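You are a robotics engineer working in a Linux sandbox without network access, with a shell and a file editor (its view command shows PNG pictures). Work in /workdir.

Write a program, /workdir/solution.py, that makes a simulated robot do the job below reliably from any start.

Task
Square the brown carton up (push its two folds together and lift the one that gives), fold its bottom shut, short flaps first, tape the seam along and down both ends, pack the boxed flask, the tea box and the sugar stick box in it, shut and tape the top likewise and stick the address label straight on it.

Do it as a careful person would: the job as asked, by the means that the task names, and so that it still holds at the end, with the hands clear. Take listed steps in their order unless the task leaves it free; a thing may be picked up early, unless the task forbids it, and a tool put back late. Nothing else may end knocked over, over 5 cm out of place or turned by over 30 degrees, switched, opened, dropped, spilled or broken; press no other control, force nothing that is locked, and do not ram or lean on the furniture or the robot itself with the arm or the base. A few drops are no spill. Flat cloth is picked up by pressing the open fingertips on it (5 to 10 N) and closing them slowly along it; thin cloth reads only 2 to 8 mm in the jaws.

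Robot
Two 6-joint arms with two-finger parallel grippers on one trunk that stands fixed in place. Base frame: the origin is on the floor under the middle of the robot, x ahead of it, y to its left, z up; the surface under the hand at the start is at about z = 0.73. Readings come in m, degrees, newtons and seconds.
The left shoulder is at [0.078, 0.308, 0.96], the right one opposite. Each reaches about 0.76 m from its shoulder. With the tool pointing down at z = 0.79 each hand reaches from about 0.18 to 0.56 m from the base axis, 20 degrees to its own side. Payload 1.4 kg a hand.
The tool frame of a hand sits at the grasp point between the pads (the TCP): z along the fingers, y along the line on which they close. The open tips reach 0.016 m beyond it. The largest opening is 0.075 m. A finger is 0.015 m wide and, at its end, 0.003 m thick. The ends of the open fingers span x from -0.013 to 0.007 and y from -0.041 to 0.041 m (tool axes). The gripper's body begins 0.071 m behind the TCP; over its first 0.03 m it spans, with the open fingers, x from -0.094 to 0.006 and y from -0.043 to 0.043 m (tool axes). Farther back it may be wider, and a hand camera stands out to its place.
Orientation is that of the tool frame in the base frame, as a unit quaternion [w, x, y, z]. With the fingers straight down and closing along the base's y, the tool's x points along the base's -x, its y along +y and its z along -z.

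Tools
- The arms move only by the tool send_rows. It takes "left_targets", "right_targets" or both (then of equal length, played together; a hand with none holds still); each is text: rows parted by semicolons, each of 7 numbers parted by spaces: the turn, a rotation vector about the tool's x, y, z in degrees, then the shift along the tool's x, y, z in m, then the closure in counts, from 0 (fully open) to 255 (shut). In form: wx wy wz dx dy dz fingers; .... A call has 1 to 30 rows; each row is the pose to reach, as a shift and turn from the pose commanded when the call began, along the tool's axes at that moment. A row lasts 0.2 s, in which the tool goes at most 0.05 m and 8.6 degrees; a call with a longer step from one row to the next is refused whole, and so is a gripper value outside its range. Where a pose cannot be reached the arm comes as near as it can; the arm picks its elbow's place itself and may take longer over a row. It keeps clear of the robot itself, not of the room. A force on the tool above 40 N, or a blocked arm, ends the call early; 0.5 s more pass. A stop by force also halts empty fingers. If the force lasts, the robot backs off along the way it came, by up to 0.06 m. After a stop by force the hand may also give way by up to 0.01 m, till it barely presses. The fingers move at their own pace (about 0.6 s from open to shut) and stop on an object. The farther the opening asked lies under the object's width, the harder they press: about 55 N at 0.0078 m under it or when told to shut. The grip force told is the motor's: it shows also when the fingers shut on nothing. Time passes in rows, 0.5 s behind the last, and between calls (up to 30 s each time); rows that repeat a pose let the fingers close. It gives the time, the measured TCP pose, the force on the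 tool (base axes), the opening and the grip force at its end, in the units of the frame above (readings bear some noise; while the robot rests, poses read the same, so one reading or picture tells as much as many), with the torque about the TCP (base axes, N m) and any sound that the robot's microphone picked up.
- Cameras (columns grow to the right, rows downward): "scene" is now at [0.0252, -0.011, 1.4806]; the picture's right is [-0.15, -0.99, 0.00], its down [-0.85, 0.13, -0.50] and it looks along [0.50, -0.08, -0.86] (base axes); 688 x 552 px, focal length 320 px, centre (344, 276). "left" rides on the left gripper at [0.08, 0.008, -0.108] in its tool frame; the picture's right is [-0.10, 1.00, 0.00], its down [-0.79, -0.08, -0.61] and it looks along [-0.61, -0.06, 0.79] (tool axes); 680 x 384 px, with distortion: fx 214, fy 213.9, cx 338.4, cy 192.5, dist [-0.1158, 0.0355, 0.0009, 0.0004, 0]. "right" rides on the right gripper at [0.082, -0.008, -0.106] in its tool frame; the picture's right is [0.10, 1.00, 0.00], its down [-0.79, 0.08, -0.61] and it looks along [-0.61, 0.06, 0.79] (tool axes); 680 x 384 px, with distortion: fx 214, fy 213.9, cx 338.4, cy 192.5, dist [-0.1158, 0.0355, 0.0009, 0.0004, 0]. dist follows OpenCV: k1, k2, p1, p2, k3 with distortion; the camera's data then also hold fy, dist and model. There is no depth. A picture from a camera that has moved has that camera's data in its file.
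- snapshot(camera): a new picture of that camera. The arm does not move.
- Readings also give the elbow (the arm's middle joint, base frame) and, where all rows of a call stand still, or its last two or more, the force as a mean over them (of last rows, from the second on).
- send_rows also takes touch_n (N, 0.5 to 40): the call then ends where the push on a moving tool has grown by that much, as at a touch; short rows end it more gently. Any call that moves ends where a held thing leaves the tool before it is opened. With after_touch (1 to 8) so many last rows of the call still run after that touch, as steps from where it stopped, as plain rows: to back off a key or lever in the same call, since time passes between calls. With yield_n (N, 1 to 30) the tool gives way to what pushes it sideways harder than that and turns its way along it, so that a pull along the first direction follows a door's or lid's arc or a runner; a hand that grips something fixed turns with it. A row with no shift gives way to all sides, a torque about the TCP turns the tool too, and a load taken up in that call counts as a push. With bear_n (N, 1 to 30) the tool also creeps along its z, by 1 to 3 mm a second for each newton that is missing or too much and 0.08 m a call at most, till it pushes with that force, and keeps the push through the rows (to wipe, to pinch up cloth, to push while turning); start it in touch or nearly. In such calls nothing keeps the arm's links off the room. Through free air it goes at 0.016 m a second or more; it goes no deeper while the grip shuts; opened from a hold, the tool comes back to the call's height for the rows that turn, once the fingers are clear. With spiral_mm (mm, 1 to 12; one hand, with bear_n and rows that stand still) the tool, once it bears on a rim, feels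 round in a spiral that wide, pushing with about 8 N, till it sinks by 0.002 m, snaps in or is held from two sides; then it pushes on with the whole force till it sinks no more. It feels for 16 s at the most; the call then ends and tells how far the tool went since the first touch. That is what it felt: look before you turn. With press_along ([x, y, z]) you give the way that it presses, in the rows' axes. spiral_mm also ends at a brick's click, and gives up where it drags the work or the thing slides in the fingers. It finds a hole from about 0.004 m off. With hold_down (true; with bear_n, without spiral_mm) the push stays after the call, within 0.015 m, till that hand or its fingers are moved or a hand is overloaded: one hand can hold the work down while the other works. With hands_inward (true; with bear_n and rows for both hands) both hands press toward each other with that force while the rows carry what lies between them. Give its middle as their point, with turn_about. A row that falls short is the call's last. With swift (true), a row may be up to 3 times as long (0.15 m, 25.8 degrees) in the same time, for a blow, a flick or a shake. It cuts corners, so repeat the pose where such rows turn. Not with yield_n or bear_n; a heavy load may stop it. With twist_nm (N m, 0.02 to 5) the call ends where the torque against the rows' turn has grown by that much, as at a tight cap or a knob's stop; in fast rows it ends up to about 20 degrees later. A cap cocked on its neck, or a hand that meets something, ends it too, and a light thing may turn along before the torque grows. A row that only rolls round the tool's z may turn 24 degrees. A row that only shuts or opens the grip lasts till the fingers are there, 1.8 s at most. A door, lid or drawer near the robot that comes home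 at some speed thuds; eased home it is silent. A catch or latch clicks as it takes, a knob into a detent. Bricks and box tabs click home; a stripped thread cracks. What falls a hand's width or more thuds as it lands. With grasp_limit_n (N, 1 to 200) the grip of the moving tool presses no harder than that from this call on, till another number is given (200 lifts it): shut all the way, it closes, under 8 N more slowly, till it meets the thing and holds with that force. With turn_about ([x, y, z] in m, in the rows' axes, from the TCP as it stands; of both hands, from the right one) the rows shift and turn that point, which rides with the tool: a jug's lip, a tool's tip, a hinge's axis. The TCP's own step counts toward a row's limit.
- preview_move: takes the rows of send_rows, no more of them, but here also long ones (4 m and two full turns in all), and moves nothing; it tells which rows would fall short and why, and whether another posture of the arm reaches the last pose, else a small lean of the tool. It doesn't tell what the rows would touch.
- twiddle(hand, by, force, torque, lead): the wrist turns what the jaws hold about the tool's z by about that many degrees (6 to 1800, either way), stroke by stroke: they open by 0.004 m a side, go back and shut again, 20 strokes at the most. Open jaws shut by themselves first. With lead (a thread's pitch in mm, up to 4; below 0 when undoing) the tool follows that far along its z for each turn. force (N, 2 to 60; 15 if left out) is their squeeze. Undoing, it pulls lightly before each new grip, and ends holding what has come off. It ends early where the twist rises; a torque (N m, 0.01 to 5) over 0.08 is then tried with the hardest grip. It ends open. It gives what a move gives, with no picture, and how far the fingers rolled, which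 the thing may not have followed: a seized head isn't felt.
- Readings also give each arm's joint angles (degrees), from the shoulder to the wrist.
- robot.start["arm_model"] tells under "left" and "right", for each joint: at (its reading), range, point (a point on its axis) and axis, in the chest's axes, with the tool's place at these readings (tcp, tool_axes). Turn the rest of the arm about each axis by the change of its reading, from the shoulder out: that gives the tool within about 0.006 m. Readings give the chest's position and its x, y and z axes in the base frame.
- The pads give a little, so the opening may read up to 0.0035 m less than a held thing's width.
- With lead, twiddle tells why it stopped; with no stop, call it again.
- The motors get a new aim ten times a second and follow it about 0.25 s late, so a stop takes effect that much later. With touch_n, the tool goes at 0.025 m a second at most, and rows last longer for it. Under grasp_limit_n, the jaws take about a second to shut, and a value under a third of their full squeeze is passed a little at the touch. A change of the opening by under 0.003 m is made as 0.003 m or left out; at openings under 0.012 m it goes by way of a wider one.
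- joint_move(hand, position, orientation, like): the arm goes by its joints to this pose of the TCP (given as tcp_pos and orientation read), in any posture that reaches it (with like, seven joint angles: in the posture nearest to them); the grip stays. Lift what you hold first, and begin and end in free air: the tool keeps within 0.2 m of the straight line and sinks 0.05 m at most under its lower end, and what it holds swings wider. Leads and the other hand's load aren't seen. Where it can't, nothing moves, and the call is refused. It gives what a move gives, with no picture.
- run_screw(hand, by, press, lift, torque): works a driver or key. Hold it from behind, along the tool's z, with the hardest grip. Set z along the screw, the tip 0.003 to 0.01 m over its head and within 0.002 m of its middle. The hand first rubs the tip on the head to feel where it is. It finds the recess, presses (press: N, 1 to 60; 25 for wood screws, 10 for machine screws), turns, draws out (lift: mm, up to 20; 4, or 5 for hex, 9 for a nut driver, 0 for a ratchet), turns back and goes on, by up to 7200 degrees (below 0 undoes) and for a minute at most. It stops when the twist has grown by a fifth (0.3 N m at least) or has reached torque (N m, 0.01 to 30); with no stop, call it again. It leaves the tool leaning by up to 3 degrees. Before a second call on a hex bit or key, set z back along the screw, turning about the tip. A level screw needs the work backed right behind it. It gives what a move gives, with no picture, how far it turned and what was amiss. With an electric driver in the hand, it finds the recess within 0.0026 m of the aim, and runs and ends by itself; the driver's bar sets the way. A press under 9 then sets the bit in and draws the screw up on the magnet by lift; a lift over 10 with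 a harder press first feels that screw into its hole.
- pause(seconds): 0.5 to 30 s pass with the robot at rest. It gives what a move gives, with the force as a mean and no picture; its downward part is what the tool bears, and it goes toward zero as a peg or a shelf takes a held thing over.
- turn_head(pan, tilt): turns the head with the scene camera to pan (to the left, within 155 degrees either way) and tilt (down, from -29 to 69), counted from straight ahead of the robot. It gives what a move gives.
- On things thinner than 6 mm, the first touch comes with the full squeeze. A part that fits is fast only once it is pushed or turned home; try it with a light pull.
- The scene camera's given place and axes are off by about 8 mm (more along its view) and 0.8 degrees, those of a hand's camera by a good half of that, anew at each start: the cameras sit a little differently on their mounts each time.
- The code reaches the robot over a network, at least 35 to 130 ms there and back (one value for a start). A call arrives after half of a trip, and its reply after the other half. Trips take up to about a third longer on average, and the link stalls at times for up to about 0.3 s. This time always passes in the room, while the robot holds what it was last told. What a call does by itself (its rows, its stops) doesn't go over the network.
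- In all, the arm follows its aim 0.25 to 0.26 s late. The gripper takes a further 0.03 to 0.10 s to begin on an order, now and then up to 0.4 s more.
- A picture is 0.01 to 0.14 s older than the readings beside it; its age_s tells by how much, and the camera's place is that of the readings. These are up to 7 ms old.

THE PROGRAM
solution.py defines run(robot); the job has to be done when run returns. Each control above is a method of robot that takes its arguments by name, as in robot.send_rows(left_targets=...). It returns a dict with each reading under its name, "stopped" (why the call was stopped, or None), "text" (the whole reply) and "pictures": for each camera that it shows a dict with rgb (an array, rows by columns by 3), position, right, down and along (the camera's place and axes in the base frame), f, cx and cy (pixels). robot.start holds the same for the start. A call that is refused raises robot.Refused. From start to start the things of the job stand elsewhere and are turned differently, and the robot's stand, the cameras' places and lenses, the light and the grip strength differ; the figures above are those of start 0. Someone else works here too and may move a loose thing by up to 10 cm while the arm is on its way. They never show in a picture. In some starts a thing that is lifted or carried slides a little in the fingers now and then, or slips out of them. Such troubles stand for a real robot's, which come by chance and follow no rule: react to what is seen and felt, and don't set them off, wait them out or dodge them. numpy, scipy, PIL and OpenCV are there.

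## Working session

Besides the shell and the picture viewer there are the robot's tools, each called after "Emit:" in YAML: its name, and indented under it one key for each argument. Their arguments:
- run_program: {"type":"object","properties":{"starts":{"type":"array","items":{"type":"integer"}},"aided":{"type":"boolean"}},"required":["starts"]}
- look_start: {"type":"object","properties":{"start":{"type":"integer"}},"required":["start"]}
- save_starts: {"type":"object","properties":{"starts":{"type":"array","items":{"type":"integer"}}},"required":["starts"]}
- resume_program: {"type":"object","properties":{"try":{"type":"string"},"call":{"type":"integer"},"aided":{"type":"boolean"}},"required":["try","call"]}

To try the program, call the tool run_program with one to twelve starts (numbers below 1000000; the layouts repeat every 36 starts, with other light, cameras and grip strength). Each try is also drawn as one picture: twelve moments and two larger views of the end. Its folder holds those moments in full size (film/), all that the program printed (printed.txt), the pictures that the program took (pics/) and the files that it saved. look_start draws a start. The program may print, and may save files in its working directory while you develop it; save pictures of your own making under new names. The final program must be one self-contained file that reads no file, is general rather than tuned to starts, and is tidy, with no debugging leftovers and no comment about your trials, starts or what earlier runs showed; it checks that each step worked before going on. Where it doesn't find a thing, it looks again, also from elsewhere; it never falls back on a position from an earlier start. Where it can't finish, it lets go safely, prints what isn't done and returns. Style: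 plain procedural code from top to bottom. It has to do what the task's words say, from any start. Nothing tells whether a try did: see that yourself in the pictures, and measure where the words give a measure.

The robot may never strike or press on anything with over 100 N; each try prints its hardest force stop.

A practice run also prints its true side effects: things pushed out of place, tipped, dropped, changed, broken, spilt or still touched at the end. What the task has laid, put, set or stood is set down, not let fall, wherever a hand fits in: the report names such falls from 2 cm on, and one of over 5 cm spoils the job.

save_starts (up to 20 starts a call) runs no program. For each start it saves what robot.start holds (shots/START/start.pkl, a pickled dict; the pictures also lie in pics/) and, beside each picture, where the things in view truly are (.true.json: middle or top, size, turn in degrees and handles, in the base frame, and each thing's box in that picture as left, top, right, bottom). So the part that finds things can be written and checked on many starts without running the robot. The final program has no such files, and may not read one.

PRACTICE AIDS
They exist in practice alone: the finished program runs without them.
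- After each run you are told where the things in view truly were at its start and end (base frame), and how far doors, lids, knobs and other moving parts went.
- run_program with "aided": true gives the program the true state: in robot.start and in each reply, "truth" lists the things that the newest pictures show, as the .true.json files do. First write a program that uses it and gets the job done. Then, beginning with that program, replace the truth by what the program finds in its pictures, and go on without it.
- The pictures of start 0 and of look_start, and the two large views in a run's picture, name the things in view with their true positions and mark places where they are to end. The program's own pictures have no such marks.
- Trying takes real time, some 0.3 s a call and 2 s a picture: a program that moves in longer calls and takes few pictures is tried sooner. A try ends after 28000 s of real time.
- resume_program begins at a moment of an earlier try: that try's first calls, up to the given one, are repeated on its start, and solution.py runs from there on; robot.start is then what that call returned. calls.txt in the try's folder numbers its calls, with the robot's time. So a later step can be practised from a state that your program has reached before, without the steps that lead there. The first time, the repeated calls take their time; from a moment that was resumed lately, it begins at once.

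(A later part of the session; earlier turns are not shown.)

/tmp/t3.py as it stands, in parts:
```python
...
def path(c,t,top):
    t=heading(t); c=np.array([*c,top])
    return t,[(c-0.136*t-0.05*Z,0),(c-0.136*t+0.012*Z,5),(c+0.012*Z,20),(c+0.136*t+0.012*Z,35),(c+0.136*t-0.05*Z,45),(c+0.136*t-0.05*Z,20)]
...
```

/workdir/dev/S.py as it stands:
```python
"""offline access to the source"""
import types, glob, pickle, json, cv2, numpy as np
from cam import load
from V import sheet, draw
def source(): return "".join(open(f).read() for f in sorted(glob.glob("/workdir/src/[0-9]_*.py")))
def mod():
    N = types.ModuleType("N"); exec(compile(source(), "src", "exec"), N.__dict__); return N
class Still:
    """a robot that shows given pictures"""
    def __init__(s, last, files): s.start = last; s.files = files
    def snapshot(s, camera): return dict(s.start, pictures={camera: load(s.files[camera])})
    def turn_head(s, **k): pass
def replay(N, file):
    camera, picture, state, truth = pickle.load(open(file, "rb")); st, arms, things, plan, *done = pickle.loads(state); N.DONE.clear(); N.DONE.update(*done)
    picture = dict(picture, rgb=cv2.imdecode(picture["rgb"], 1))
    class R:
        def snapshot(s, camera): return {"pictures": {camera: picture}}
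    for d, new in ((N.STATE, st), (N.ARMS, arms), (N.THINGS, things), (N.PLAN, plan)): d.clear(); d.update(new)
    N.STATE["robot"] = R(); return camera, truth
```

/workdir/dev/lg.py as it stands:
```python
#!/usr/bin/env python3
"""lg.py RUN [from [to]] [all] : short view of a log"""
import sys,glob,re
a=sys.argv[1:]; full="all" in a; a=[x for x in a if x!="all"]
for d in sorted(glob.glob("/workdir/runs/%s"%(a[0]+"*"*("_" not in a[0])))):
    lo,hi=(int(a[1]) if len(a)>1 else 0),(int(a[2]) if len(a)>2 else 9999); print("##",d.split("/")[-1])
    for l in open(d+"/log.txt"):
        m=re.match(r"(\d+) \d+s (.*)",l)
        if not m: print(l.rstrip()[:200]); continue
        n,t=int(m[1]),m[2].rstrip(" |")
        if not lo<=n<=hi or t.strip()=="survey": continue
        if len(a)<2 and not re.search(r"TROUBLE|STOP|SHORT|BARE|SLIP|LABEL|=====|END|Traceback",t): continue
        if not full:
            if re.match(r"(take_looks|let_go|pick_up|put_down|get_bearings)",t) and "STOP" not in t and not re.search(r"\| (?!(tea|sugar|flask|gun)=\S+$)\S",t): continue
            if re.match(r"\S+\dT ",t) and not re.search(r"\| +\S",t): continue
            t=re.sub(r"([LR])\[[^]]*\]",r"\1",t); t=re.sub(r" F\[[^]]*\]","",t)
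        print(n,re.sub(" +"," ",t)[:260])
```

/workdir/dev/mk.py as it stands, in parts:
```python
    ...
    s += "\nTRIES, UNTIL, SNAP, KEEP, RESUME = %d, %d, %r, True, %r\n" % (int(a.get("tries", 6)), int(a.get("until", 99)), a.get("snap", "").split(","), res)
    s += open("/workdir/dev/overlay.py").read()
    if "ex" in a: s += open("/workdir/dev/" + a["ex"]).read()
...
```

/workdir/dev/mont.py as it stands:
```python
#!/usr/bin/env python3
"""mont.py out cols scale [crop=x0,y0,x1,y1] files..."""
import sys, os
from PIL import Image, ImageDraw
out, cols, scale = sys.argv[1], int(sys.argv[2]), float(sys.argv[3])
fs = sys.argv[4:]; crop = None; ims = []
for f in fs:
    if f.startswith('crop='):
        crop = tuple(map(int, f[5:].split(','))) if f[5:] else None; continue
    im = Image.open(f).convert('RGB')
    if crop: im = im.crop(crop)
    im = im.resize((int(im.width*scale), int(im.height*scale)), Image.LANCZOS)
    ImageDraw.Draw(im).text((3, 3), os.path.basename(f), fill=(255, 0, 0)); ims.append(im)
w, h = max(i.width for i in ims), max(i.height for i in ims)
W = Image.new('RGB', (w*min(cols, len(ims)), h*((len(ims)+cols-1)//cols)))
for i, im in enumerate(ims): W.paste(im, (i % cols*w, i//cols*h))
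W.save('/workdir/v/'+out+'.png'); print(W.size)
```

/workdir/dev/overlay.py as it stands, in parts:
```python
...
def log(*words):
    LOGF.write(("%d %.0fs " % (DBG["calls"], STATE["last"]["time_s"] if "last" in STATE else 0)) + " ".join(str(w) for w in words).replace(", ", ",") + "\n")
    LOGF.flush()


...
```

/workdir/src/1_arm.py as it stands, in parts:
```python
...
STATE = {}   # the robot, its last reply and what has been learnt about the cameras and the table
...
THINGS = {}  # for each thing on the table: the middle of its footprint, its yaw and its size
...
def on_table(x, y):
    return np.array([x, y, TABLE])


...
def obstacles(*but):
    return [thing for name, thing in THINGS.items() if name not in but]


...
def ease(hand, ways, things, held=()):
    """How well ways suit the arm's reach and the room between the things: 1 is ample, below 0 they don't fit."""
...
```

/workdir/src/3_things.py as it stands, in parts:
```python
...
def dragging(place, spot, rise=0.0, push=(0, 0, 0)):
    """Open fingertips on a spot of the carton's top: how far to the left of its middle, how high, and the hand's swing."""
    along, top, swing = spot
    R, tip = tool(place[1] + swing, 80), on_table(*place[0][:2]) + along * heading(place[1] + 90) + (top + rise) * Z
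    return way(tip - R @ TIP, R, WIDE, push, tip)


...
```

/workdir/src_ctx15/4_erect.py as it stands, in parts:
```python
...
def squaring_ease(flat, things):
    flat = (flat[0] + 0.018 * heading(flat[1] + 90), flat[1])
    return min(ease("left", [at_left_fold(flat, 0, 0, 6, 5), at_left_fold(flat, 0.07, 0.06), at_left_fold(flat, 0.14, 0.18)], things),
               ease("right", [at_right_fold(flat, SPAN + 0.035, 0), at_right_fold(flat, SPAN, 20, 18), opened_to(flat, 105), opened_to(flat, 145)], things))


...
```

```bash
cd /workdir; python3 dev/lg.py 110_start26 183 186 all | cut -c1-230;  python3 dev/lg.py 110_start26 282 284 all | cut -c1-230; python3 dev/lg.py 110_start35 40 120 | grep -v "find$" | cut -c1-230
```

```text
## 110_start26
183 start_strip:1736 |L e[4,-2,-2] r1 D18.0 F[0,1,14] o43.5 |R[628,-224,1048] e[0,-2,-7] r1 F[7,-3,-3] o21.8 | gun=[636,-235,994,138,90]
184 start_strip:1739 |L e[4,-2,-2] r1 D18.0 F[0,1,13] o43.5 |R[598,-204,1054] e[-13,8,-2] r5 F[-4,0,-6] o21.8 ro[-105,-1,-59] | C=[394,-193,866,-28,90] gun=[606,-215,1001,145,91]
185 start_strip:1741 |L e[4,-2,-2] r1 D18.0 F[0,0,12] o43.5 |R[566,-186,1095] e[-12,9,4] r4 F[8,-3,-3] o21.8 ro[-77,4,-19] | C=[371,-178,866,-26,90] gun=[576,-197,1042,108,92] rip,rip
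186 mount_edge:1758 |L e[4,-2,-2] r1 D18.0 F[0,1,10] o43.5 |R[551,-178,1121] e[-17,13,8] r5 F[-3,-1,-6] o21.8 ro[-69,5,5] | gun=[562,-190,1069,50,92] rip
## 110_start26
282 start_strip:1736 |L e[-2,1,-1] r1 F[-1,1,16] o43.9 |R[623,-225,1047] e[0,-1,-6] r1 F[5,-1,-3] o21.8 | gun=[631,-236,998,174,89]
283 start_strip:1739 |L e[-3,1,-1] r1 F[-3,1,16] o43.9 |R[604,-214,1056] e[-2,1,2] r1 F[9,-3,-3] o21.8 ro[-131,0,-57] | gun=[615,-228,1008,-142,89] rip
284 start_strip:1741 |L e[-3,1,-1] r1 F[-3,1,15] o43.9 |R[596,-211,1092] e[0,-1,2] r0 F[3,-3,-6] o21.8 ro[-131,0,-23] | gun=[609,-226,1045,-41,89] rip
## 110_start35
46  find [flask 0.73 [346,129] -92 err [-3,8] -1]
51  find [sugar 0.76 [436,283] 12 err [-2,3] 2]
59  find [tea 0.85 [558,181] -92 err [-1,-5] -1]
64  find [flask 0.65 [589,322] 3 err [-2,8] -4]
66  find [flask 0.72 [591,308] 2 err [0,-6] -5]
75 through:1201 |R e[0,-2,4] r0 o75.0
76 through:1201 |R e[0,0,0] r1 o75.0
77 through:1201 |R e[11,-2,2] r3 o75.0
78 through:1201 |R e[-2,-3,-6] r1 o75.0
80  survey [flat 0.90 [411,-170] -33]
83 through:1201 |R e[1,1,2] r1 o75.0
84 through:1201 |R e[-1,-1,2] r1 o75.0
85 through:1201 |R e[6,-4,2] r2 o75.0
86 through:1201 |R e[-1,-4,-6] r1 o75.0
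88  survey [flat 0.90 [401,-159] -34]
92 SHORT pop_open:1287 right row 3 (row 3: the arm would meet the robot's body; short by 0.007 m and 0.0 degrees)
92 pop_open:1287 |L e[-22,7,27] r1 o0.0 |R e[1,-2,7] r0 o19.3
93 SHORT pop_open:1289 right row 1 (row 1: the arm would meet the robot's body; short by 0.005 m and 0.0 degrees)
94 SHORT pop_open:1289 right row 1 (row 1: the arm would meet the robot's body; short by 0.003 m and 0.0 degrees)
94 pop_open:1289 |L e[-22,6,42] r2 o0.0 |R e[0,-1,20] r0 o19.3
95 pop_open:1292 |L e[-22,6,43] r2 o0.0 |R e[12,21,14] r8 o19.3
95 TROUBLE pop_open:1295 the fingers aren't at the folds
102 ===== 1 square the carton real 183s
103  survey [flask 0.68 [587,314] 8 err [-4,0] 1] [tea 0.73 [548,219] -8 err [-1,2] -1]
103  plan square=[381,-159]5(0.0) lift=[500,-110]60(0.8) 1.9s
106 through:1201 |R e[2,1,2] r0 o74.5
107 through:1201 |R e[0,-2,2] r0 o74.5
108 through:1201 |R e[3,-2,3] r1 o74.5
109 through:1201 |R e[-2,-3,-4] r1 o74.5
111  survey [flat 0.90 [379,-161] -34]
115 SHORT pop_open:1287 right row 3 (row 3: the arm would meet the robot's body; short by 0.014 m and 0.0 degrees)
115 pop_open:1287 |L e[-1,-2,28] r1 o0.0 |R e[2,-2,12] r0 o18.9
116 SHORT pop_open:1289 right row 1 (row 1: the arm would meet the robot's body; short by 0.007 m and 0.0 degrees)
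117 SHORT pop_open:1289 right row 1 (row 1: the arm would meet the robot's body; short by 0.004 m and 0.0 degrees)
117 pop_open:1289 |L e[-1,-1,42] r1 o0.0 |R e[2,-2,26] r0 o18.9 | label=[645,80,809,-90,0]
118 pop_open:1292 |L e[-2,-2,42] r2 o0.0 |R e[10,22,15] r8 o18.9
118 TROUBLE pop_open:1295 the fingers aren't at the folds
120 let_go:1080 |L e[-10,-1,3] r1 o14.9 |R e[10,22,15] r8 o18.9 | label=[645,80,805,-90,0]
```

```bash
cd /workdir/dev; cat > /tmp/w.py <<'E'
import sys,re; sys.path.insert(0,'/workdir/dev')
from S import *
N=mod(); import glob,os
f=[g for g in sorted(glob.glob("/workdir/runs/110_start35/dbg/look_*.pkl")) if int(g[-7:-4])<=112][-1]; replay(N,f)
print({k:(v[0].round(3)[:2].tolist(),round(v[1]),np.round(v[2],2).tolist()) for k,v in N.THINGS.items()}, N.STATE["edges"])
th=N.obstacles("flat")
for c in ((0.38,-0.16),(0.44,-0.2),(0.52,-0.24)):
  for yaw in (-34,-15,5):
    pl=(N.on_table(*c),yaw)
    print(c,yaw,"L",{(a,s):round(N.ease("left",[N.dragging(pl,(a,.008,s),r) for r in (0,.06)],th),1) for a in (.16,.1) for s in (-75,-50,-25,0)}.values(),"R",{(a,s):round(N.ease("right",[N.dragging(pl,(a,.008,s),r) for r in (0,.06)],th),1) for a in (-.08,-.14) for s in (-25,0,25,50)}.values(), "sq %.1f"%N.squaring_ease(pl,th))
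E
python3 /tmp/w.py | sed 's/np.float64//g; s/dict_values//g; s/[()]//g'; cd ..; python3 dev/lg.py 110_start21 | cut -c1-200
```

```text
{'flat': [0.381, -0.159], -34, [0.27, 0.41, 0.01], 'gun': [0.587, -0.661], -10, [0.31, 0.12, 0.06], 'feeder': [0.667, 0.079], 1, [0.16, 0.12, 0.08], 'leaflet': [0.872, -0.237], -1, [0.19, 0.42, 0.26, 30.0], np.str_'sugar': [0.437, 0.283], 11, [0.11, 0.04, 0.04], np.str_'flask': [0.587, 0.314], 8, [0.17, 0.05, 0.05], np.str_'tea': [0.548, 0.219], -8, [0.12, 0.05, 0.04]} 0.2964595144710599, 0.34766338183703277
0.38, -0.16 -34 L [-0.4, -0.4, -0.3, -0.3, -1.2, -1.1, -1.1, -1.1] R [1.0, 1.0, 1.0, 1.0, 1.0, 1.0, 1.0, 1.0] sq -4.6
0.38, -0.16 -15 L [1.0, 1.0, 1.0, 1.0, 1.0, 1.0, 1.0, 1.0] R [1.0, 1.0, 1.0, 1.0, 1.0, 1.0, 1.0, 1.0] sq -1.6
0.38, -0.16 5 L [1.0, 1.0, 1.0, 1.0, 1.0, 1.0, 1.0, 1.0] R [1.0, 1.0, 1.0, 1.0, 1.0, 1.0, 1.0, 1.0] sq 1.0
0.44, -0.2 -34 L [-6.8, -6.8, -6.7, -6.7, -7.5, -7.5, -7.4, -7.4] R [1.0, 1.0, 1.0, 1.0, 1.0, 1.0, 1.0, 1.0] sq -7.2
0.44, -0.2 -15 L [-1.7, -1.6, -1.6, -1.6, -4.4, -4.3, -4.3, -4.3] R [1.0, 1.0, 1.0, 1.0, 1.0, 1.0, 1.0, 1.0] sq -1.2
0.44, -0.2 5 L [1.0, 1.0, 1.0, 1.0, -1.7, -1.7, -1.7, -1.7] R [1.0, 1.0, 1.0, 1.0, 1.0, 1.0, 1.0, 1.0] sq 1.0
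0.52, -0.24 -34 L [-15.6, -15.5, -15.5, -15.5, -16.1, -16.0, -16.0, -16.0] R [1.0, 1.0, 1.0, 1.0, 1.0, 1.0, 1.0, 1.0] sq -16.0
0.52, -0.24 -15 L [-10.4, -10.4, -10.4, -10.4, -12.9, -12.9, -12.9, -12.9] R [1.0, 1.0, 1.0, 1.0, 1.0, 1.0, 1.0, 1.0] sq -4.7
0.52, -0.24 5 L [-5.8, -5.8, -5.8, -5.8, -10.2, -10.1, -10.2, -10.2] R [1.0, 1.0, 1.0, 1.0, 1.0, 1.0, 1.0, 1.0] sq -2.2
## 110_start21
0 ===== 0 find the things real 0s
30 ===== 1 square the carton real 41s
38 TROUBLE pick_up:1031 the fingers don't get down beside the sugar
42 ===== 1 square the carton real 97s
50 TROUBLE pick_up:1031 the fingers don't get down beside the sugar
54 ===== 1 square the carton real 148s
67 TROUBLE put_down:1050 something lies where the sugar is to go
69 put_down:1048T |R e[0,0,0] r0 o12.4 | sugar=[692,-66,747,4,0] thud STOP stopped in row 11 (right hand): the held thing left the tool; the commanded pose is now the measured one
73 ===== 1 square the carton real 209s
152 ===== 2 stand it bottom up real 369s
164 ===== 3 shut and tape the bottom real 390s
197 TROUBLE square_by_short_flaps:1540 a short flap isn't in the jaws
203 ===== 3 shut and tape the bottom real 460s
221 TROUBLE square_by_short_flaps:1540 a short flap isn't in the jaws
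227 ===== 3 shut and tape the bottom real 505s
245 TROUBLE square_by_short_flaps:1540 a short flap isn't in the jaws
251 ===== 3 shut and tape the bottom real 549s
269 TROUBLE square_by_short_flaps:1540 a short flap isn't in the jaws
275 ===== 3 shut and tape the bottom real 594s
343  SLIP [1,0,-4] -1.1 err[2,-4,-10] tilt 89.6 err[0,-6,-9] tilt 90.7 true 91
391  BARE 0
393  BARE 0
394 ===== 4 lay it on its end real 901s
408 ===== 5 stand it upright real 929s
420 ===== 6 pack the flask real 956s
468 ===== 7 pack the tea real 1035s
479 pack:1936T |L e[0,0,0] r0 o33.6 | tea=[725,221,756,138,90] STOP stopped in row 6 (left hand): the held thing left the tool; the commanded pose is now the measured one
484 ===== 7 pack the tea real 1056s
486 TROUBLE command:214 the left arm doesn't reach
487 pick_up:1020T |L e[1,1,0] r0 o74.7 | STOP the left arm doesn't reach
489 ===== 7 pack the tea real 1073s
491 TROUBLE command:214 the left arm doesn't reach
492 pick_up:1020T |L e[1,1,0] r0 o74.7 | STOP the left arm doesn't reach
494 ===== 7 pack the tea real 1088s
496 TROUBLE command:214 the left arm doesn't reach
497 pick_up:1020T |L e[1,1,0] r0 o74.7 | STOP the left arm doesn't reach
499 ===== 7 pack the tea real 1105s
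501 TROUBLE command:214 the left arm doesn't reach
502 pick_up:1020T |L e[1,1,0] r0 o74.7 | STOP the left arm doesn't reach
503 END real 1120s
```

```bash
cd /workdir; python3 dev/lg.py 110_start21 30 73 all | grep -v "find *$" | cut -c1-200; python3 dev/lg.py 110_start21 468 486 all | grep -v "find *$" | cut -c1-200
```

```text
## 110_start21
30  calib right [-0.7,0.6,0.9,1.5,-0.6,-2.3] [8,1,5] [0,-1,8,1,8,1]
30 ===== 1 square the carton real 41s
31  plan gun back=[622,-608]17(0.8) gun=[460,-460]65(0.8) shut upright=[455,-170]5(0.8) tape upright=[480,-170]55(0.7) shut bottom up=[415,-150]5(0.8) tape bottom up=[480,-130]60(0.8) pack=[420,-60]35
32 pick_up:1020T |R[678,-40,826] e[0,2,5] r1 F[-1,-1,0] o75.0
33  find [sugar 0.51 [771,-24] -11 err [65,15] -11]
34 pick_up:1024T |R[201,-561,1021] e[1,-1,1] r0 F[1,-1,2] o75.0
35  survey [sugar 0.77 [708,-42] 1 err [2,-3] 1]
36 pick_up:1027T |R[678,-42,822] e[0,0,1] r0 F[4,2,-1] o75.0
37 pick_up:1028 |R[674,-42,790] e[-4,0,-11] r1 F[-1,-1,0] o75.0
38 pick_up:1030 |R[685,-40,780] e[7,2,19] r2 F[6,2,-2] o75.0
38 TROUBLE pick_up:1031 the fingers don't get down beside the sugar
40 let_go:1080 |R[643,-42,843] e[2,0,2] r0 F[6,3,0] o75.0
41 stand_back:2231T |R[202,-561,1020] e[2,-1,0] r0 F[1,-2,0] o75.0
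42 ===== 1 square the carton real 97s
43  plan lift=[500,-130]60(0.8) 0.1s
44 pick_up:1020T |R[672,-44,812] e[-5,-2,-9] r1 F[4,1,-2] o75.0
45  find [sugar 0.73 [728,-36] -4 err [22,3] -4]
46 pick_up:1024T |R[201,-561,1019] e[1,-1,-1] r0 F[0,3,-3] o75.0
47  survey [sugar 0.77 [708,-41] 1 err [2,-2] 1]
48 pick_up:1027T |R[673,-44,818] e[-4,-2,-3] r1 F[0,1,-1] o75.0
49 pick_up:1028 |R[675,-42,799] e[-2,1,-2] r1 F[8,3,-1] o75.0
50 pick_up:1030 |R[682,-41,773] e[5,1,12] r1 F[-6,-3,2] o75.0
50 TROUBLE pick_up:1031 the fingers don't get down beside the sugar
52 let_go:1080 |R[638,-42,834] e[-1,0,0] r1 F[5,3,-1] o75.0
53 stand_back:2231T |R[201,-561,1019] e[1,-1,-1] r0 F[1,-1,-1] o75.0
54 ===== 1 square the carton real 148s
55  plan lift=[500,-130]60(0.8) 0.2s
56 pick_up:1020T |R[675,-42,821] e[-2,0,0] r0 F[-2,-1,0] o75.0
57  find [sugar 0.75 [726,-35] 2 err [20,4] 2]
58 pick_up:1024T |R[201,-561,1020] e[1,-1,0] r0 F[1,-1,1] o75.0
59  survey [sugar 0.76 [707,-41] 1 err [1,-2] 1]
60 pick_up:1027T |R[679,-39,832] e[2,3,11] r1 F[-4,-3,0] o75.0
61 pick_up:1028 |R[677,-41,801] e[0,1,0] r0 F[4,2,-2] o75.0
62 pick_up:1030 |R[678,-41,767] e[1,1,6] r0 F[-1,0,0] o75.0
63 pick_up:1032 |R[675,-41,758] e[-2,1,-3] r0 F[8,3,-1] o44.4
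64 pick_up:1038 |R[674,-43,830] e[-4,-1,-6] r0 F[-3,-1,-1] o44.4 | sugar=[701,-42,819,1,0]
66 put_down:1048T |R[466,168,835] e[-4,-5,-1] r0 F[-2,-4,0] o44.4 | sugar=[497,167,823,0,1]
67  find [flask 0.63 [469,100] 15 err [53,77] -77]
67 TROUBLE put_down:1050 something lies where the sugar is to go
69 put_down:1048T |R[661,-60,849] e[0,0,0] r0 F[3,3,0] o12.4 | sugar=[692,-66,747,4,0] thud STOP stopped in row 11 (right hand): the held thing left the tool; the commanded pose is now the measured on
72 stand_back:2231T |R[201,-561,1020] e[1,-1,0] r0 F[1,-2,2] o75.0
73 ===== 1 square the carton real 209s
## 110_start21
468 pack:1958T |L[202,562,1020] e[2,2,0] r0 F[0,2,0] o75.0
468 ===== 7 pack the tea real 1035s
469  carton prepare:2181 upright 0.82 [423,-44] 40 sh-0 err [1,0] 1
470  survey [tea 0.66 [595,305] -9 err [1,1] -1]
470  plan 0.1s
471 pick_up:1020T |L[630,300,831] e[0,0,3] r0 F[0,1,0] o75.0
472  find [tea 0.87 [597,306] -8 err [3,2] -0]
473 pick_up:1028 |L[634,301,813] e[3,1,5] r0 F[4,0,0] o75.0
474 pick_up:1030 |L[630,300,768] e[-1,-1,0] r0 F[0,0,1] o75.0
475 pick_up:1032 |L[629,300,765] e[-2,-1,-3] r0 F[-1,-1,0] o51.1
476 pick_up:1038 |L[628,299,832] e[-3,-1,-11] r1 F[2,0,-2] o51.1 | tea=[591,303,818,171,1]
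478  carton pack:1931 upright 0.82 [423,-44] 40 sh1 err [1,0] 1
479 pack:1936T |L[596,132,938] e[0,0,0] r0 F[0,0,1] o33.6 | tea=[725,221,756,138,90] STOP stopped in row 6 (left hand): the held thing left the tool; the commanded pose is now the measured one
481 let_go:1080 |L[564,142,1002] e[1,0,-4] r1 F[-4,1,-2] o48.8
483 stand_back:2231T |L[201,561,1020] e[1,1,0] r0 F[0,0,0] o74.7
484  carton recognise_carton:893 upright 0.82 [423,-44] 40 sh-0 err [1,0] 1 upright:0.82
484 ===== 7 pack the tea real 1056s
485  carton prepare:2181 upright 0.82 [423,-44] 40 sh-0 err [1,0] 1
486  survey [tea 0.63 [735,219] 138 err [10,-2] -0]
486  plan 0.1s
486 TROUBLE command:214 the left arm doesn't reach
```

```bash
cd /workdir; python3 dev/lg.py 110_start21 140 300 | grep -v "find *$" | grep -v "^[0-9]* find" | cut -c1-210 | head -90
```

```text
## 110_start21
140 pop_open:1287 |L e[2,0,2] r0 o0.0 |R e[-1,-2,3] r0 o17.9
141 pop_open:1289 |L e[0,1,1] r0 o0.0 |R e[1,-1,-1] r0 o17.9
142 pop_open:1292 |L e[0,0,2] r0 o0.0 |R e[2,0,0] r0 o17.5 | C=[443,-124,732,-83,0]
143 pop_open:1297 |L e[-1,-1,2] r0 o0.0 |R e[0,2,-7] r1 o19.8 | C=[441,-119,763,-84,15] lw=12
144 pop_open:1299 |L e[-1,-1,3] r1 o0.0 |R e[-8,26,1] r6 o20.0 | C=[440,-123,745,-85,6] lw=40
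145 over_fold:1309 |L e[-1,-1,3] r0 o0.0 |R e[2,5,4] r1 o0.0 | C=[441,-125,733,-84,1] lw=103
146 over_fold:1310 |L e[-2,0,-5] r1 o0.0 |R e[2,6,3] r1 o0.0
148 over_fold:1313 |R e[-1,15,1] r2 o0.0 | C=[441,-143,732,-85,0]
149 over_fold:1315 |R e[1,2,-6] r1 o0.0 | lw=81
152  find [flat 0.56 [515,-183] 85]
152  carton recognise_carton:893 lying 0.82 [440,-150] 4 sh-6 lying:0.87 lying:0.88 lying:0.87 lying:0.82 bottom up:0.79
152 ===== 2 stand it bottom up real 369s
153  carton prepare:2181 lying 0.82 [440,-150] 4 sh-6
154  survey [sugar 0.78 [391,164] 7 err [1,1] 1]
154  plan lift=[500,-130]60(0.8) 0.1s
155  carton stand_up:1373 lying 0.82 [440,-150] 4 sh-6
158 stand_up:1381 |R e[-2,1,0] r0 o14.7 | C=[455,-141,780,-85,21]
159 stand_up:1382 |R e[1,0,3] r1 o3.2 | C=[449,-141,780,-85,24] kb=-7 ft=4
160 stand_up:1384 |R e[3,2,3] r1 o3.0 | C=[292,-154,844,-85,57] kb=-4 ft=2
161 stand_up:1385 |R e[6,1,14] r3 o3.0 | C=[321,-151,858,-85,72] kb=9 ft=5
162 stand_up:1387 |R e[1,0,1] r0 o75.0 | kb=1 ft=1
164  carton recognise_carton:893 bottom up 0.85 [460,-164] 8 sh-13 err [8,-25] 2 lying:0.70 bottom up:0.85
164 ===== 3 shut and tape the bottom real 390s
165  carton prepare:2181 bottom up 0.85 [461,-164] 8 sh-13 err [9,-25] 2
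166  plan lift=[500,-130]60(0.8) 0.1s
169  find [gun 0.73 [627,-613] 19 err [3,2] 3]
182  survey [gun 0.78 [466,-464] 66 err [-4,3] 1]
183  carton fold_short_flaps:1548 bottom up 0.80 [460,-164] 7 sh-12 err [8,-25] 1
184  carton tow:1171 bottom up 0.78 [459,-165] 5 sh-9 err [7,-26] -1
187 tow:1181 |R e[-1,1,-3] r0 o59.8
188 tow:1182 |R e[-1,0,0] r0 o2.8 | in=[468,-148,911,-76,0]
189 tow:1184 |R e[0,0,-2] r0 o2.8 | in=[436,-125,911,-70,0] lw=75
190 tow:1186 |R e[0,0,1] r0 o39.8
192  carton tow:1188 bottom up 0.79 [448,-151] 21 sh-17 err [11,-25] 1
196 square_by_short_flaps:1538 |L e[4,1,30] r4 o59.6 |R e[0,-1,1] r0 o59.6 | in=[432,-117,914,-71,0]
197 square_by_short_flaps:1539 |L e[6,1,30] r5 o0.2 |R e[0,1,0] r1 o2.8 | C=[362,-180,867,-72,89] lb=4 lw=91
197 TROUBLE square_by_short_flaps:1540 a short flap isn't in the jaws
199 let_go:1080 |L e[18,-28,2] r12 o15.4 | in=[443,-152,913,-71,0] lb=0
200 let_go:1080 |R e[0,1,-4] r0 o18.2 | in=[447,-155,911,-71,0]
203  carton recognise_carton:893 bottom up 0.80 [449,-159] 20 sh-1 err [2,-4] 1 lying:0.73 bottom up:0.80
203 ===== 3 shut and tape the bottom real 460s
204  carton prepare:2181 bottom up 0.80 [449,-159] 20 sh-1 err [2,-4] 1
205  plan lift=[500,-130]60(0.8) 0.1s
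207  carton fold_short_flaps:1548 bottom up 0.80 [449,-159] 20 sh-1 err [2,-4] 1
208  carton tow:1171 bottom up 0.80 [449,-159] 20 sh-1 err [2,-4] 1
211 tow:1181 |R e[-1,1,-3] r0 o60.0
212 tow:1182 |R e[-2,0,-2] r0 o2.8 | C=[368,-188,866,-70,90]
213 tow:1184 |R e[-2,-2,-2] r1 o2.8 | in=[437,-133,912,-73,0] lw=79
214 tow:1186 |R e[0,0,1] r1 o39.8
216  carton tow:1188 bottom up 0.79 [444,-152] 18 sh-13 err [7,-20] 1
220 square_by_short_flaps:1538 |L e[3,1,30] r4 o60.0 |R e[0,0,0] r0 o61.0 | in=[432,-121,915,-74,0]
221 square_by_short_flaps:1539 |L e[6,-1,30] r5 o0.0 |R e[0,1,0] r0 o3.0 | in=[442,-154,912,-75,0] lb=7 lw=93
221 TROUBLE square_by_short_flaps:1540 a short flap isn't in the jaws
223 let_go:1080 |L e[17,-27,5] r10 o15.0 | lb=1
227  carton recognise_carton:893 bottom up 0.79 [446,-159] 17 sh0 err [1,-3] 1 lying:0.73 bottom up:0.79
227 ===== 3 shut and tape the bottom real 505s
228  carton prepare:2181 bottom up 0.79 [446,-158] 17 sh0 err [1,-2] 1
229  plan lift=[500,-130]60(0.8) 0.1s
231  carton fold_short_flaps:1548 bottom up 0.79 [446,-158] 17 sh0 err [1,-2] 1
232  carton tow:1171 bottom up 0.79 [446,-158] 17 sh0 err [1,-2] 1
235 tow:1181 |R e[0,1,-2] r1 o59.8 | C=[361,-179,866,-74,90]
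236 tow:1182 |R e[-1,1,-2] r0 o2.8
237 tow:1184 |R e[-2,-1,-2] r1 o2.8 | C=[353,-156,868,-74,90] lw=80
238 tow:1186 |R e[1,-1,1] r0 o39.8
240  carton tow:1188 bottom up 0.79 [442,-151] 17 sh-13 err [6,-20] 1 in=[436,-131,911,-74,0]
244 square_by_short_flaps:1538 |L e[4,0,30] r4 o60.0 |R e[0,-1,-1] r0 o61.0 | in=[431,-124,914,-75,0] kt=2 lb=-1
245 square_by_short_flaps:1539 |L e[6,0,30] r5 o0.0 |R e[0,1,1] r0 o3.0 | in=[440,-153,912,-76,0] lb=7 lw=93
245 TROUBLE square_by_short_flaps:1540 a short flap isn't in the jaws
247 let_go:1080 |L e[21,-33,8] r12 o15.0 | lb=1
248 let_go:1080 |R e[2,0,-3] r1 o18.2 | in=[444,-156,911,-76,0]
251  carton recognise_carton:893 bottom up 0.79 [445,-158] 16 sh0 err [1,-2] 2 lying:0.74 bottom up:0.79
251 ===== 3 shut and tape the bottom real 549s
252  carton prepare:2181 bottom up 0.79 [445,-158] 16 sh0 err [1,-2] 2
253  plan lift=[500,-130]60(0.8) 0.1s
255  carton fold_short_flaps:1548 bottom up 0.79 [445,-158] 16 sh0 err [1,-2] 2
256  carton tow:1171 bottom up 0.79 [445,-158] 16 sh0 err [1,-2] 2
259 tow:1181 |R e[0,1,-3] r1 o59.6 | C=[360,-178,866,-76,90]
260 tow:1182 |R e[-1,1,-1] r0 o2.8
261 tow:1184 |R e[-1,-1,-2] r0 o2.8 | C=[353,-157,867,-74,90] lw=80
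262 tow:1186 |R e[0,0,1] r0 o39.8
264  carton tow:1188 bottom up 0.79 [442,-152] 17 sh-12 err [6,-19] 1 in=[436,-133,911,-74,0]
268 square_by_short_flaps:1538 |L e[5,-1,30] r5 o60.0 |R e[0,-1,0] r0 o59.6 | in=[432,-129,913,-76,0] lb=-1
269 square_by_short_flaps:1539 |L e[7,-1,30] r5 o0.0 |R e[0,0,0] r1 o3.5 | in=[441,-156,912,-77,0] lb=6 lw=92
269 TROUBLE square_by_short_flaps:1540 a short flap isn't in the jaws
271 let_go:1080 |L e[18,-27,6] r10 o15.0 | lb=1
275  carton recognise_carton:893 bottom up 0.79 [442,-161] 15 sh0 err [1,-2] 1 lying:0.74 bottom up:0.79
275 ===== 3 shut and tape the bottom real 594s
276  carton prepare:2181 bottom up 0.79 [442,-161] 16 sh0 err [1,-2] 2
277  plan lift=[500,-130]60(0.8) 0.1s
```

```bash
cd /workdir; ls runs/110_start21/dbg | grep -E "^(19[2-8]|21[6-9]|22[0-2])"; python3 dev/lg.py 110_start21 277 300 | grep -v "^[0-9]* find" | cut -c1-210 | head -16; cd dev; rm -f ../v/a.png; python3 mont.py a 2 2 crop=170,90,490,370 ../runs/110_start21/dbg/21[6-9]*.jpg ../runs/110_start21/dbg/22[0-2]*.jpg
```

```text
192_scene_tow.jpg
195_scene_confirm_carton.jpg
198_scene_trouble.jpg
216_scene_tow.jpg
219_scene_confirm_carton.jpg
222_scene_trouble.jpg
## 110_start21
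277  plan lift=[500,-130]60(0.8) 0.1s
279  carton fold_short_flaps:1548 bottom up 0.79 [442,-161] 15 sh0 err [1,-2] 1
280  carton tow:1171 bottom up 0.79 [442,-161] 15 sh0 err [1,-2] 1
283 tow:1181 |R e[0,0,-2] r0 o60.3 | C=[357,-180,866,-76,90]
284 tow:1182 |R e[0,1,-1] r0 o2.8 | C=[359,-185,866,-76,90]
285 tow:1184 |R e[0,-1,-1] r1 o2.8 | C=[352,-157,868,-75,90] lw=81
286 tow:1186 |R e[-1,-1,0] r1 o39.8
288  carton tow:1188 bottom up 0.79 [440,-152] 16 sh-12 err [5,-18] 1 in=[435,-134,911,-75,0]
292 square_by_short_flaps:1538 |L e[3,0,29] r4 o60.0 |R e[0,0,0] r0 o61.9 | C=[348,-151,867,-76,89] lb=-2
293 square_by_short_flaps:1539 |L e[-1,2,3] r0 o3.0 |R e[0,-1,-1] r1 o3.0 | in=[446,-151,911,-74,0] lb=0 lw=90
294 square_by_short_flaps:1541 |L e[0,6,1] r1 o3.0 |R e[1,-2,-1] r1 o3.0 | in=[421,-149,912,-85,0]
295 square_by_short_flaps:1543 |L e[0,0,1] r0 o40.0 |R e[-1,-1,-1] r0 o40.0 | in=[417,-148,909,-85,0]
296 fold_short_flaps:1561 |L e[0,-1,-2] r0 o75.0 |R e[-1,1,1] r0 o75.0
297 fold_short_flaps:1563 |L e[2,-9,-2] r2 o75.0 |R e[0,7,0] r2 o75.0 | lb=91 rb=86
298 fold_short_flaps:1564 |L e[-5,1,1] r1 o75.0 |R e[-2,-1,1] r1 o75.0 | lb=122 lw=87 rb=119
(1280, 1120)
```

View /workdir/v/a.png

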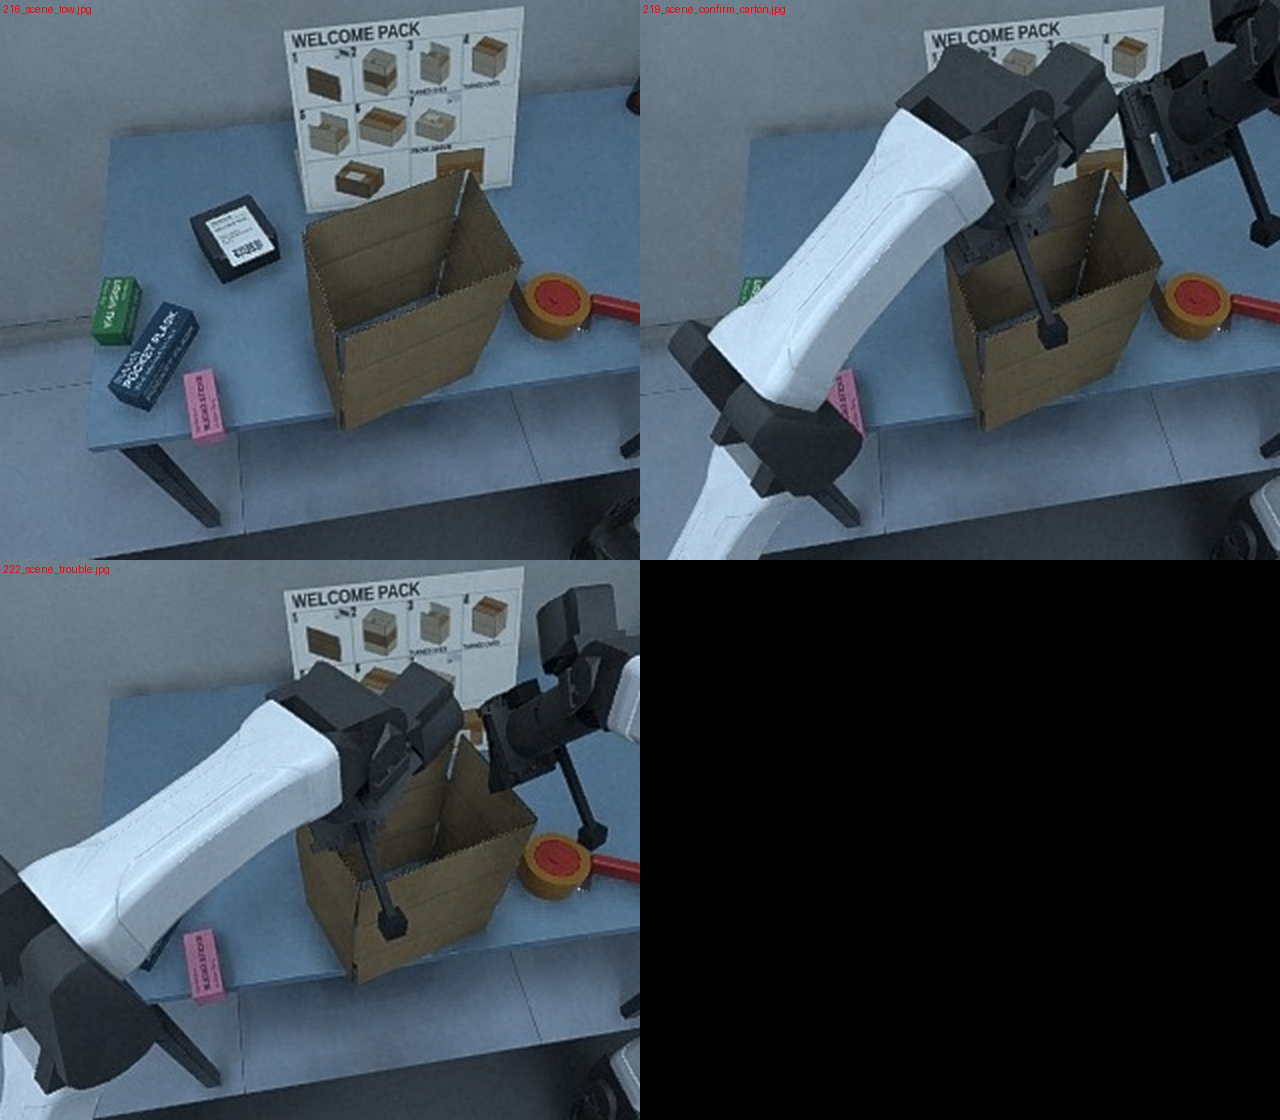

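```bash
cd /workdir; python3 - <<'E'
import glob,re,numpy as np
for step,key in (("2 stand it bottom up","shut bottom up"),("5 stand it upright","pack"),("4 lay it on its end","on end")):
    out=[]
    for d in sorted(glob.glob("runs/109_*")+glob.glob("runs/110_*")):
        plan=None; on=False
        for l in open(d+"/log.txt"):
            m=re.search(key+r"=\[(-?\d+),(-?\d+)\](-?\d+)",l)
            if m: plan=np.array(m.groups(),float)
            if "=====" in l: on=step in l
            m=re.search(r"carton recognise_carton\S+ [a-z ]+ [\d.]+ \[(-?\d+),(-?\d+)\] (-?\d+) sh(-?\d+)",l)
            if m and on: out.append(np.r_[np.array(m.groups()[:3],float)-plan,float(m[4])]); on=False
    out=np.array(out); print(step,len(out),out.mean(0).round(),out.std(0).round(),out.min(0),out.max(0))
E
grep -n "^def " src/2_vision.py | tr '\n' ' ' | cut -c1-2500; sed -n '/^def find(/,/^def carton_at/p' src/2_vision.py | head -120
```

```text
2 stand it bottom up 21 [ 23. -11.   1. -12.] [9. 4. 1. 2.] [  3. -23.  -1. -16.] [45. -3.  3. -8.]
5 stand it upright 18 [-12.  15.   0.  -0.] [10. 12.  3.  1.] [-40.   3.  -4.  -2.] [ 3. 45.  8.  1.]
4 lay it on its end 20 [10. -4.  7.  0.] [19.  6. 23.  1.] [-38. -17.  -3.  -1.] [61.  8. 85.  2.]
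15:def project(view, points): 20:def on_level(view, pixels, z): 25:def corrected(view, error): 30:def carried(view, old, new): 36:def develop(picture, camera): 53:def look(camera="scene"): 73:def distance(view, colour): 77:def tinted(view, colour): 87:def without_print(evidence, width): 97:def in_front(view, points): 101:def outline(view, parts): 109:def edge_points(view, parts, evidence, reach): 135:def fit(scenes, guess, spread, reaches=(10, 6, 3, 2)): 158:def climb(view, model, evidence, guess, spread): 182:def locate(view, model, evidence, guesses, spread): 196:def share(pixels, region): 201:def blobs(view, evidence, z, count=2): 225:def shape(name, view): 248:def gun_frame(x, roll, droop): 254:def locate_gun(view, warm): 275:def find(name, view): 296:def find_edges(view): 305:def survey(*needed): 320:def glance(): 337:def carton_parts(form, shear, folds): 350:def carton_at(form, place, folds=OPEN): 355:def note_carton(form, place, folds=OPEN): 360:def on_rim(form, place): 364:def drawings(view): 370:def match_carton(view, form, folds, wide): 385:def accept_carton(match, form, x): 392:def find_carton(folds=None): 402:def confirm_carton(): 416:def sprung_back(): 421:def plausible(view, match, form, x): 432:def recognise_carton(): 459:def calibrate_scene(): 470:def take_looks(hand): 480:def calibrate_arm(hand, looks, home): 511:def get_bearings(): 
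def find(name, view):
    """Looks for a thing near where it was, then anywhere on the table, and notes its place. Returns how well it is seen, or 0."""
    parts, evidence, size, yaws = shape(name, view)

    def near(guesses):
        return (*locate(view, lambda x: posed(parts, *x), evidence, guesses, (0.02, 0.02, 12)), ON_PLATE) if guesses else (None, 0, ON_PLATE)

    found = [near([(*THINGS[name][0][:2], THINGS[name][1])] if name in THINGS else [])]
    if name == "gun" and found[0][1] < 0.78:
        found.append(locate_gun(view, evidence))
    if max(match for _, match, _ in found) < 0.6:
        found.append(near([(*spot, yaw) for spot in blobs(view, evidence, TABLE + size[2] / 2) for yaw in yaws]))
    x, match, attitude = max(found, key=lambda option: option[1])
    if match < 0.5:
        return 0
    THINGS[name] = (on_table(*x[:2]), wrap(x[2]), (0.307, 0.125, 0.15) if attitude[0] % 180 else size)
    if name == "gun":
        STATE["attitude"] = attitude
    return match


def find_edges(view):
    """The x of the table's near edge and the y of its left edge."""
    blue = ((distance(view, (0, 0)) < 0.07) & (view["colour"][..., 2] > -0.45)).astype(np.uint8)
    _, labels, stats, _ = cv2.connectedComponentsWithStats(cv2.morphologyEx(blue, cv2.MORPH_OPEN, np.ones((3, 3))))
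    areas = np.r_[0, stats[1:, cv2.CC_STAT_AREA]]
    spots = on_level(view, np.argwhere(areas[labels] > 0.15 * areas.max())[:, ::-1], TABLE)
    STATE["edges"] = np.percentile(spots[:, 0], 0.5), np.percentile(spots[:, 1], 99.7)


def survey(*needed):
    """Notes anew where the needed things are; where one isn't seen, looks again with the hands aside and the head turned."""
    for pan in (None, -10, 15, -35):
        if pan is not None:
            rest(*[hand for hand in HANDS if not ARMS[hand]["held"] and not ARMS[hand]["way"][3].any()])
            STATE["robot"].turn_head(pan=pan, tilt=62)
        view = look()
        needed = [name for name in needed if not find(name, view)]
        if pan is not None:
            STATE["robot"].turn_head(pan=-10, tilt=62)
        if not needed:
            return
    raise Trouble("can't find the " + " and the ".join(needed))


def glance():
    """Notes things that have clearly been moved. The arms may hide too much of them to tell more."""
    view = look()
    for name, before in list(THINGS.items()):
        if name in (*BOXES, "gun") and find(name, view) and np.linalg.norm(THINGS[name][0] - before[0]) < 0.025:
            THINGS[name] = before


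# ---------------------------------------------------------------- the carton

# A standing carton's yaw points to its far long wall; a lying one's along its flaps, from the near ones to the far ones.
RIM = {"bottom up": 0.187, "upright": 0.105}
LYING = {"lying": (0.273, 0.247, 0.177), "on end": (0.193, 0.177, 0.247)}
FLAP = 0.085
OPEN, SHUT = (0, 0, 0, 0), (90, 90, 90, 90)


def carton_parts(form, shear, folds):
    """The walls and the upper flaps (left, near, right, far), which are folded inward by these angles."""
    if form in LYING:
        walls = block((0, 0, LYING[form][2] / 2), LYING[form])
        return [walls + np.outer(walls[:, 2], sin(shear) * Y + (cos(shear) - 1) * Z)]
    rim = np.array([[x, y + x * sin(shear), RIM[form]] for x, y in ((0.0885, 0.1235), (-0.0885, 0.1235), (-0.0885, -0.1235), (0.0885, -0.1235))])
    parts = [np.vstack([rim, rim * [1, 1, 0]])]
    for a, b, fold in zip(rim, np.roll(rim, -1, axis=0), folds):
        edge = FLAP * (cos(fold) * Z + sin(fold) * np.cross(Z, b - a) / np.linalg.norm(b - a))
        parts.append(np.array([a, b, a + edge, b + edge]))
    return parts


def carton_at(form, place, folds=OPEN):
```

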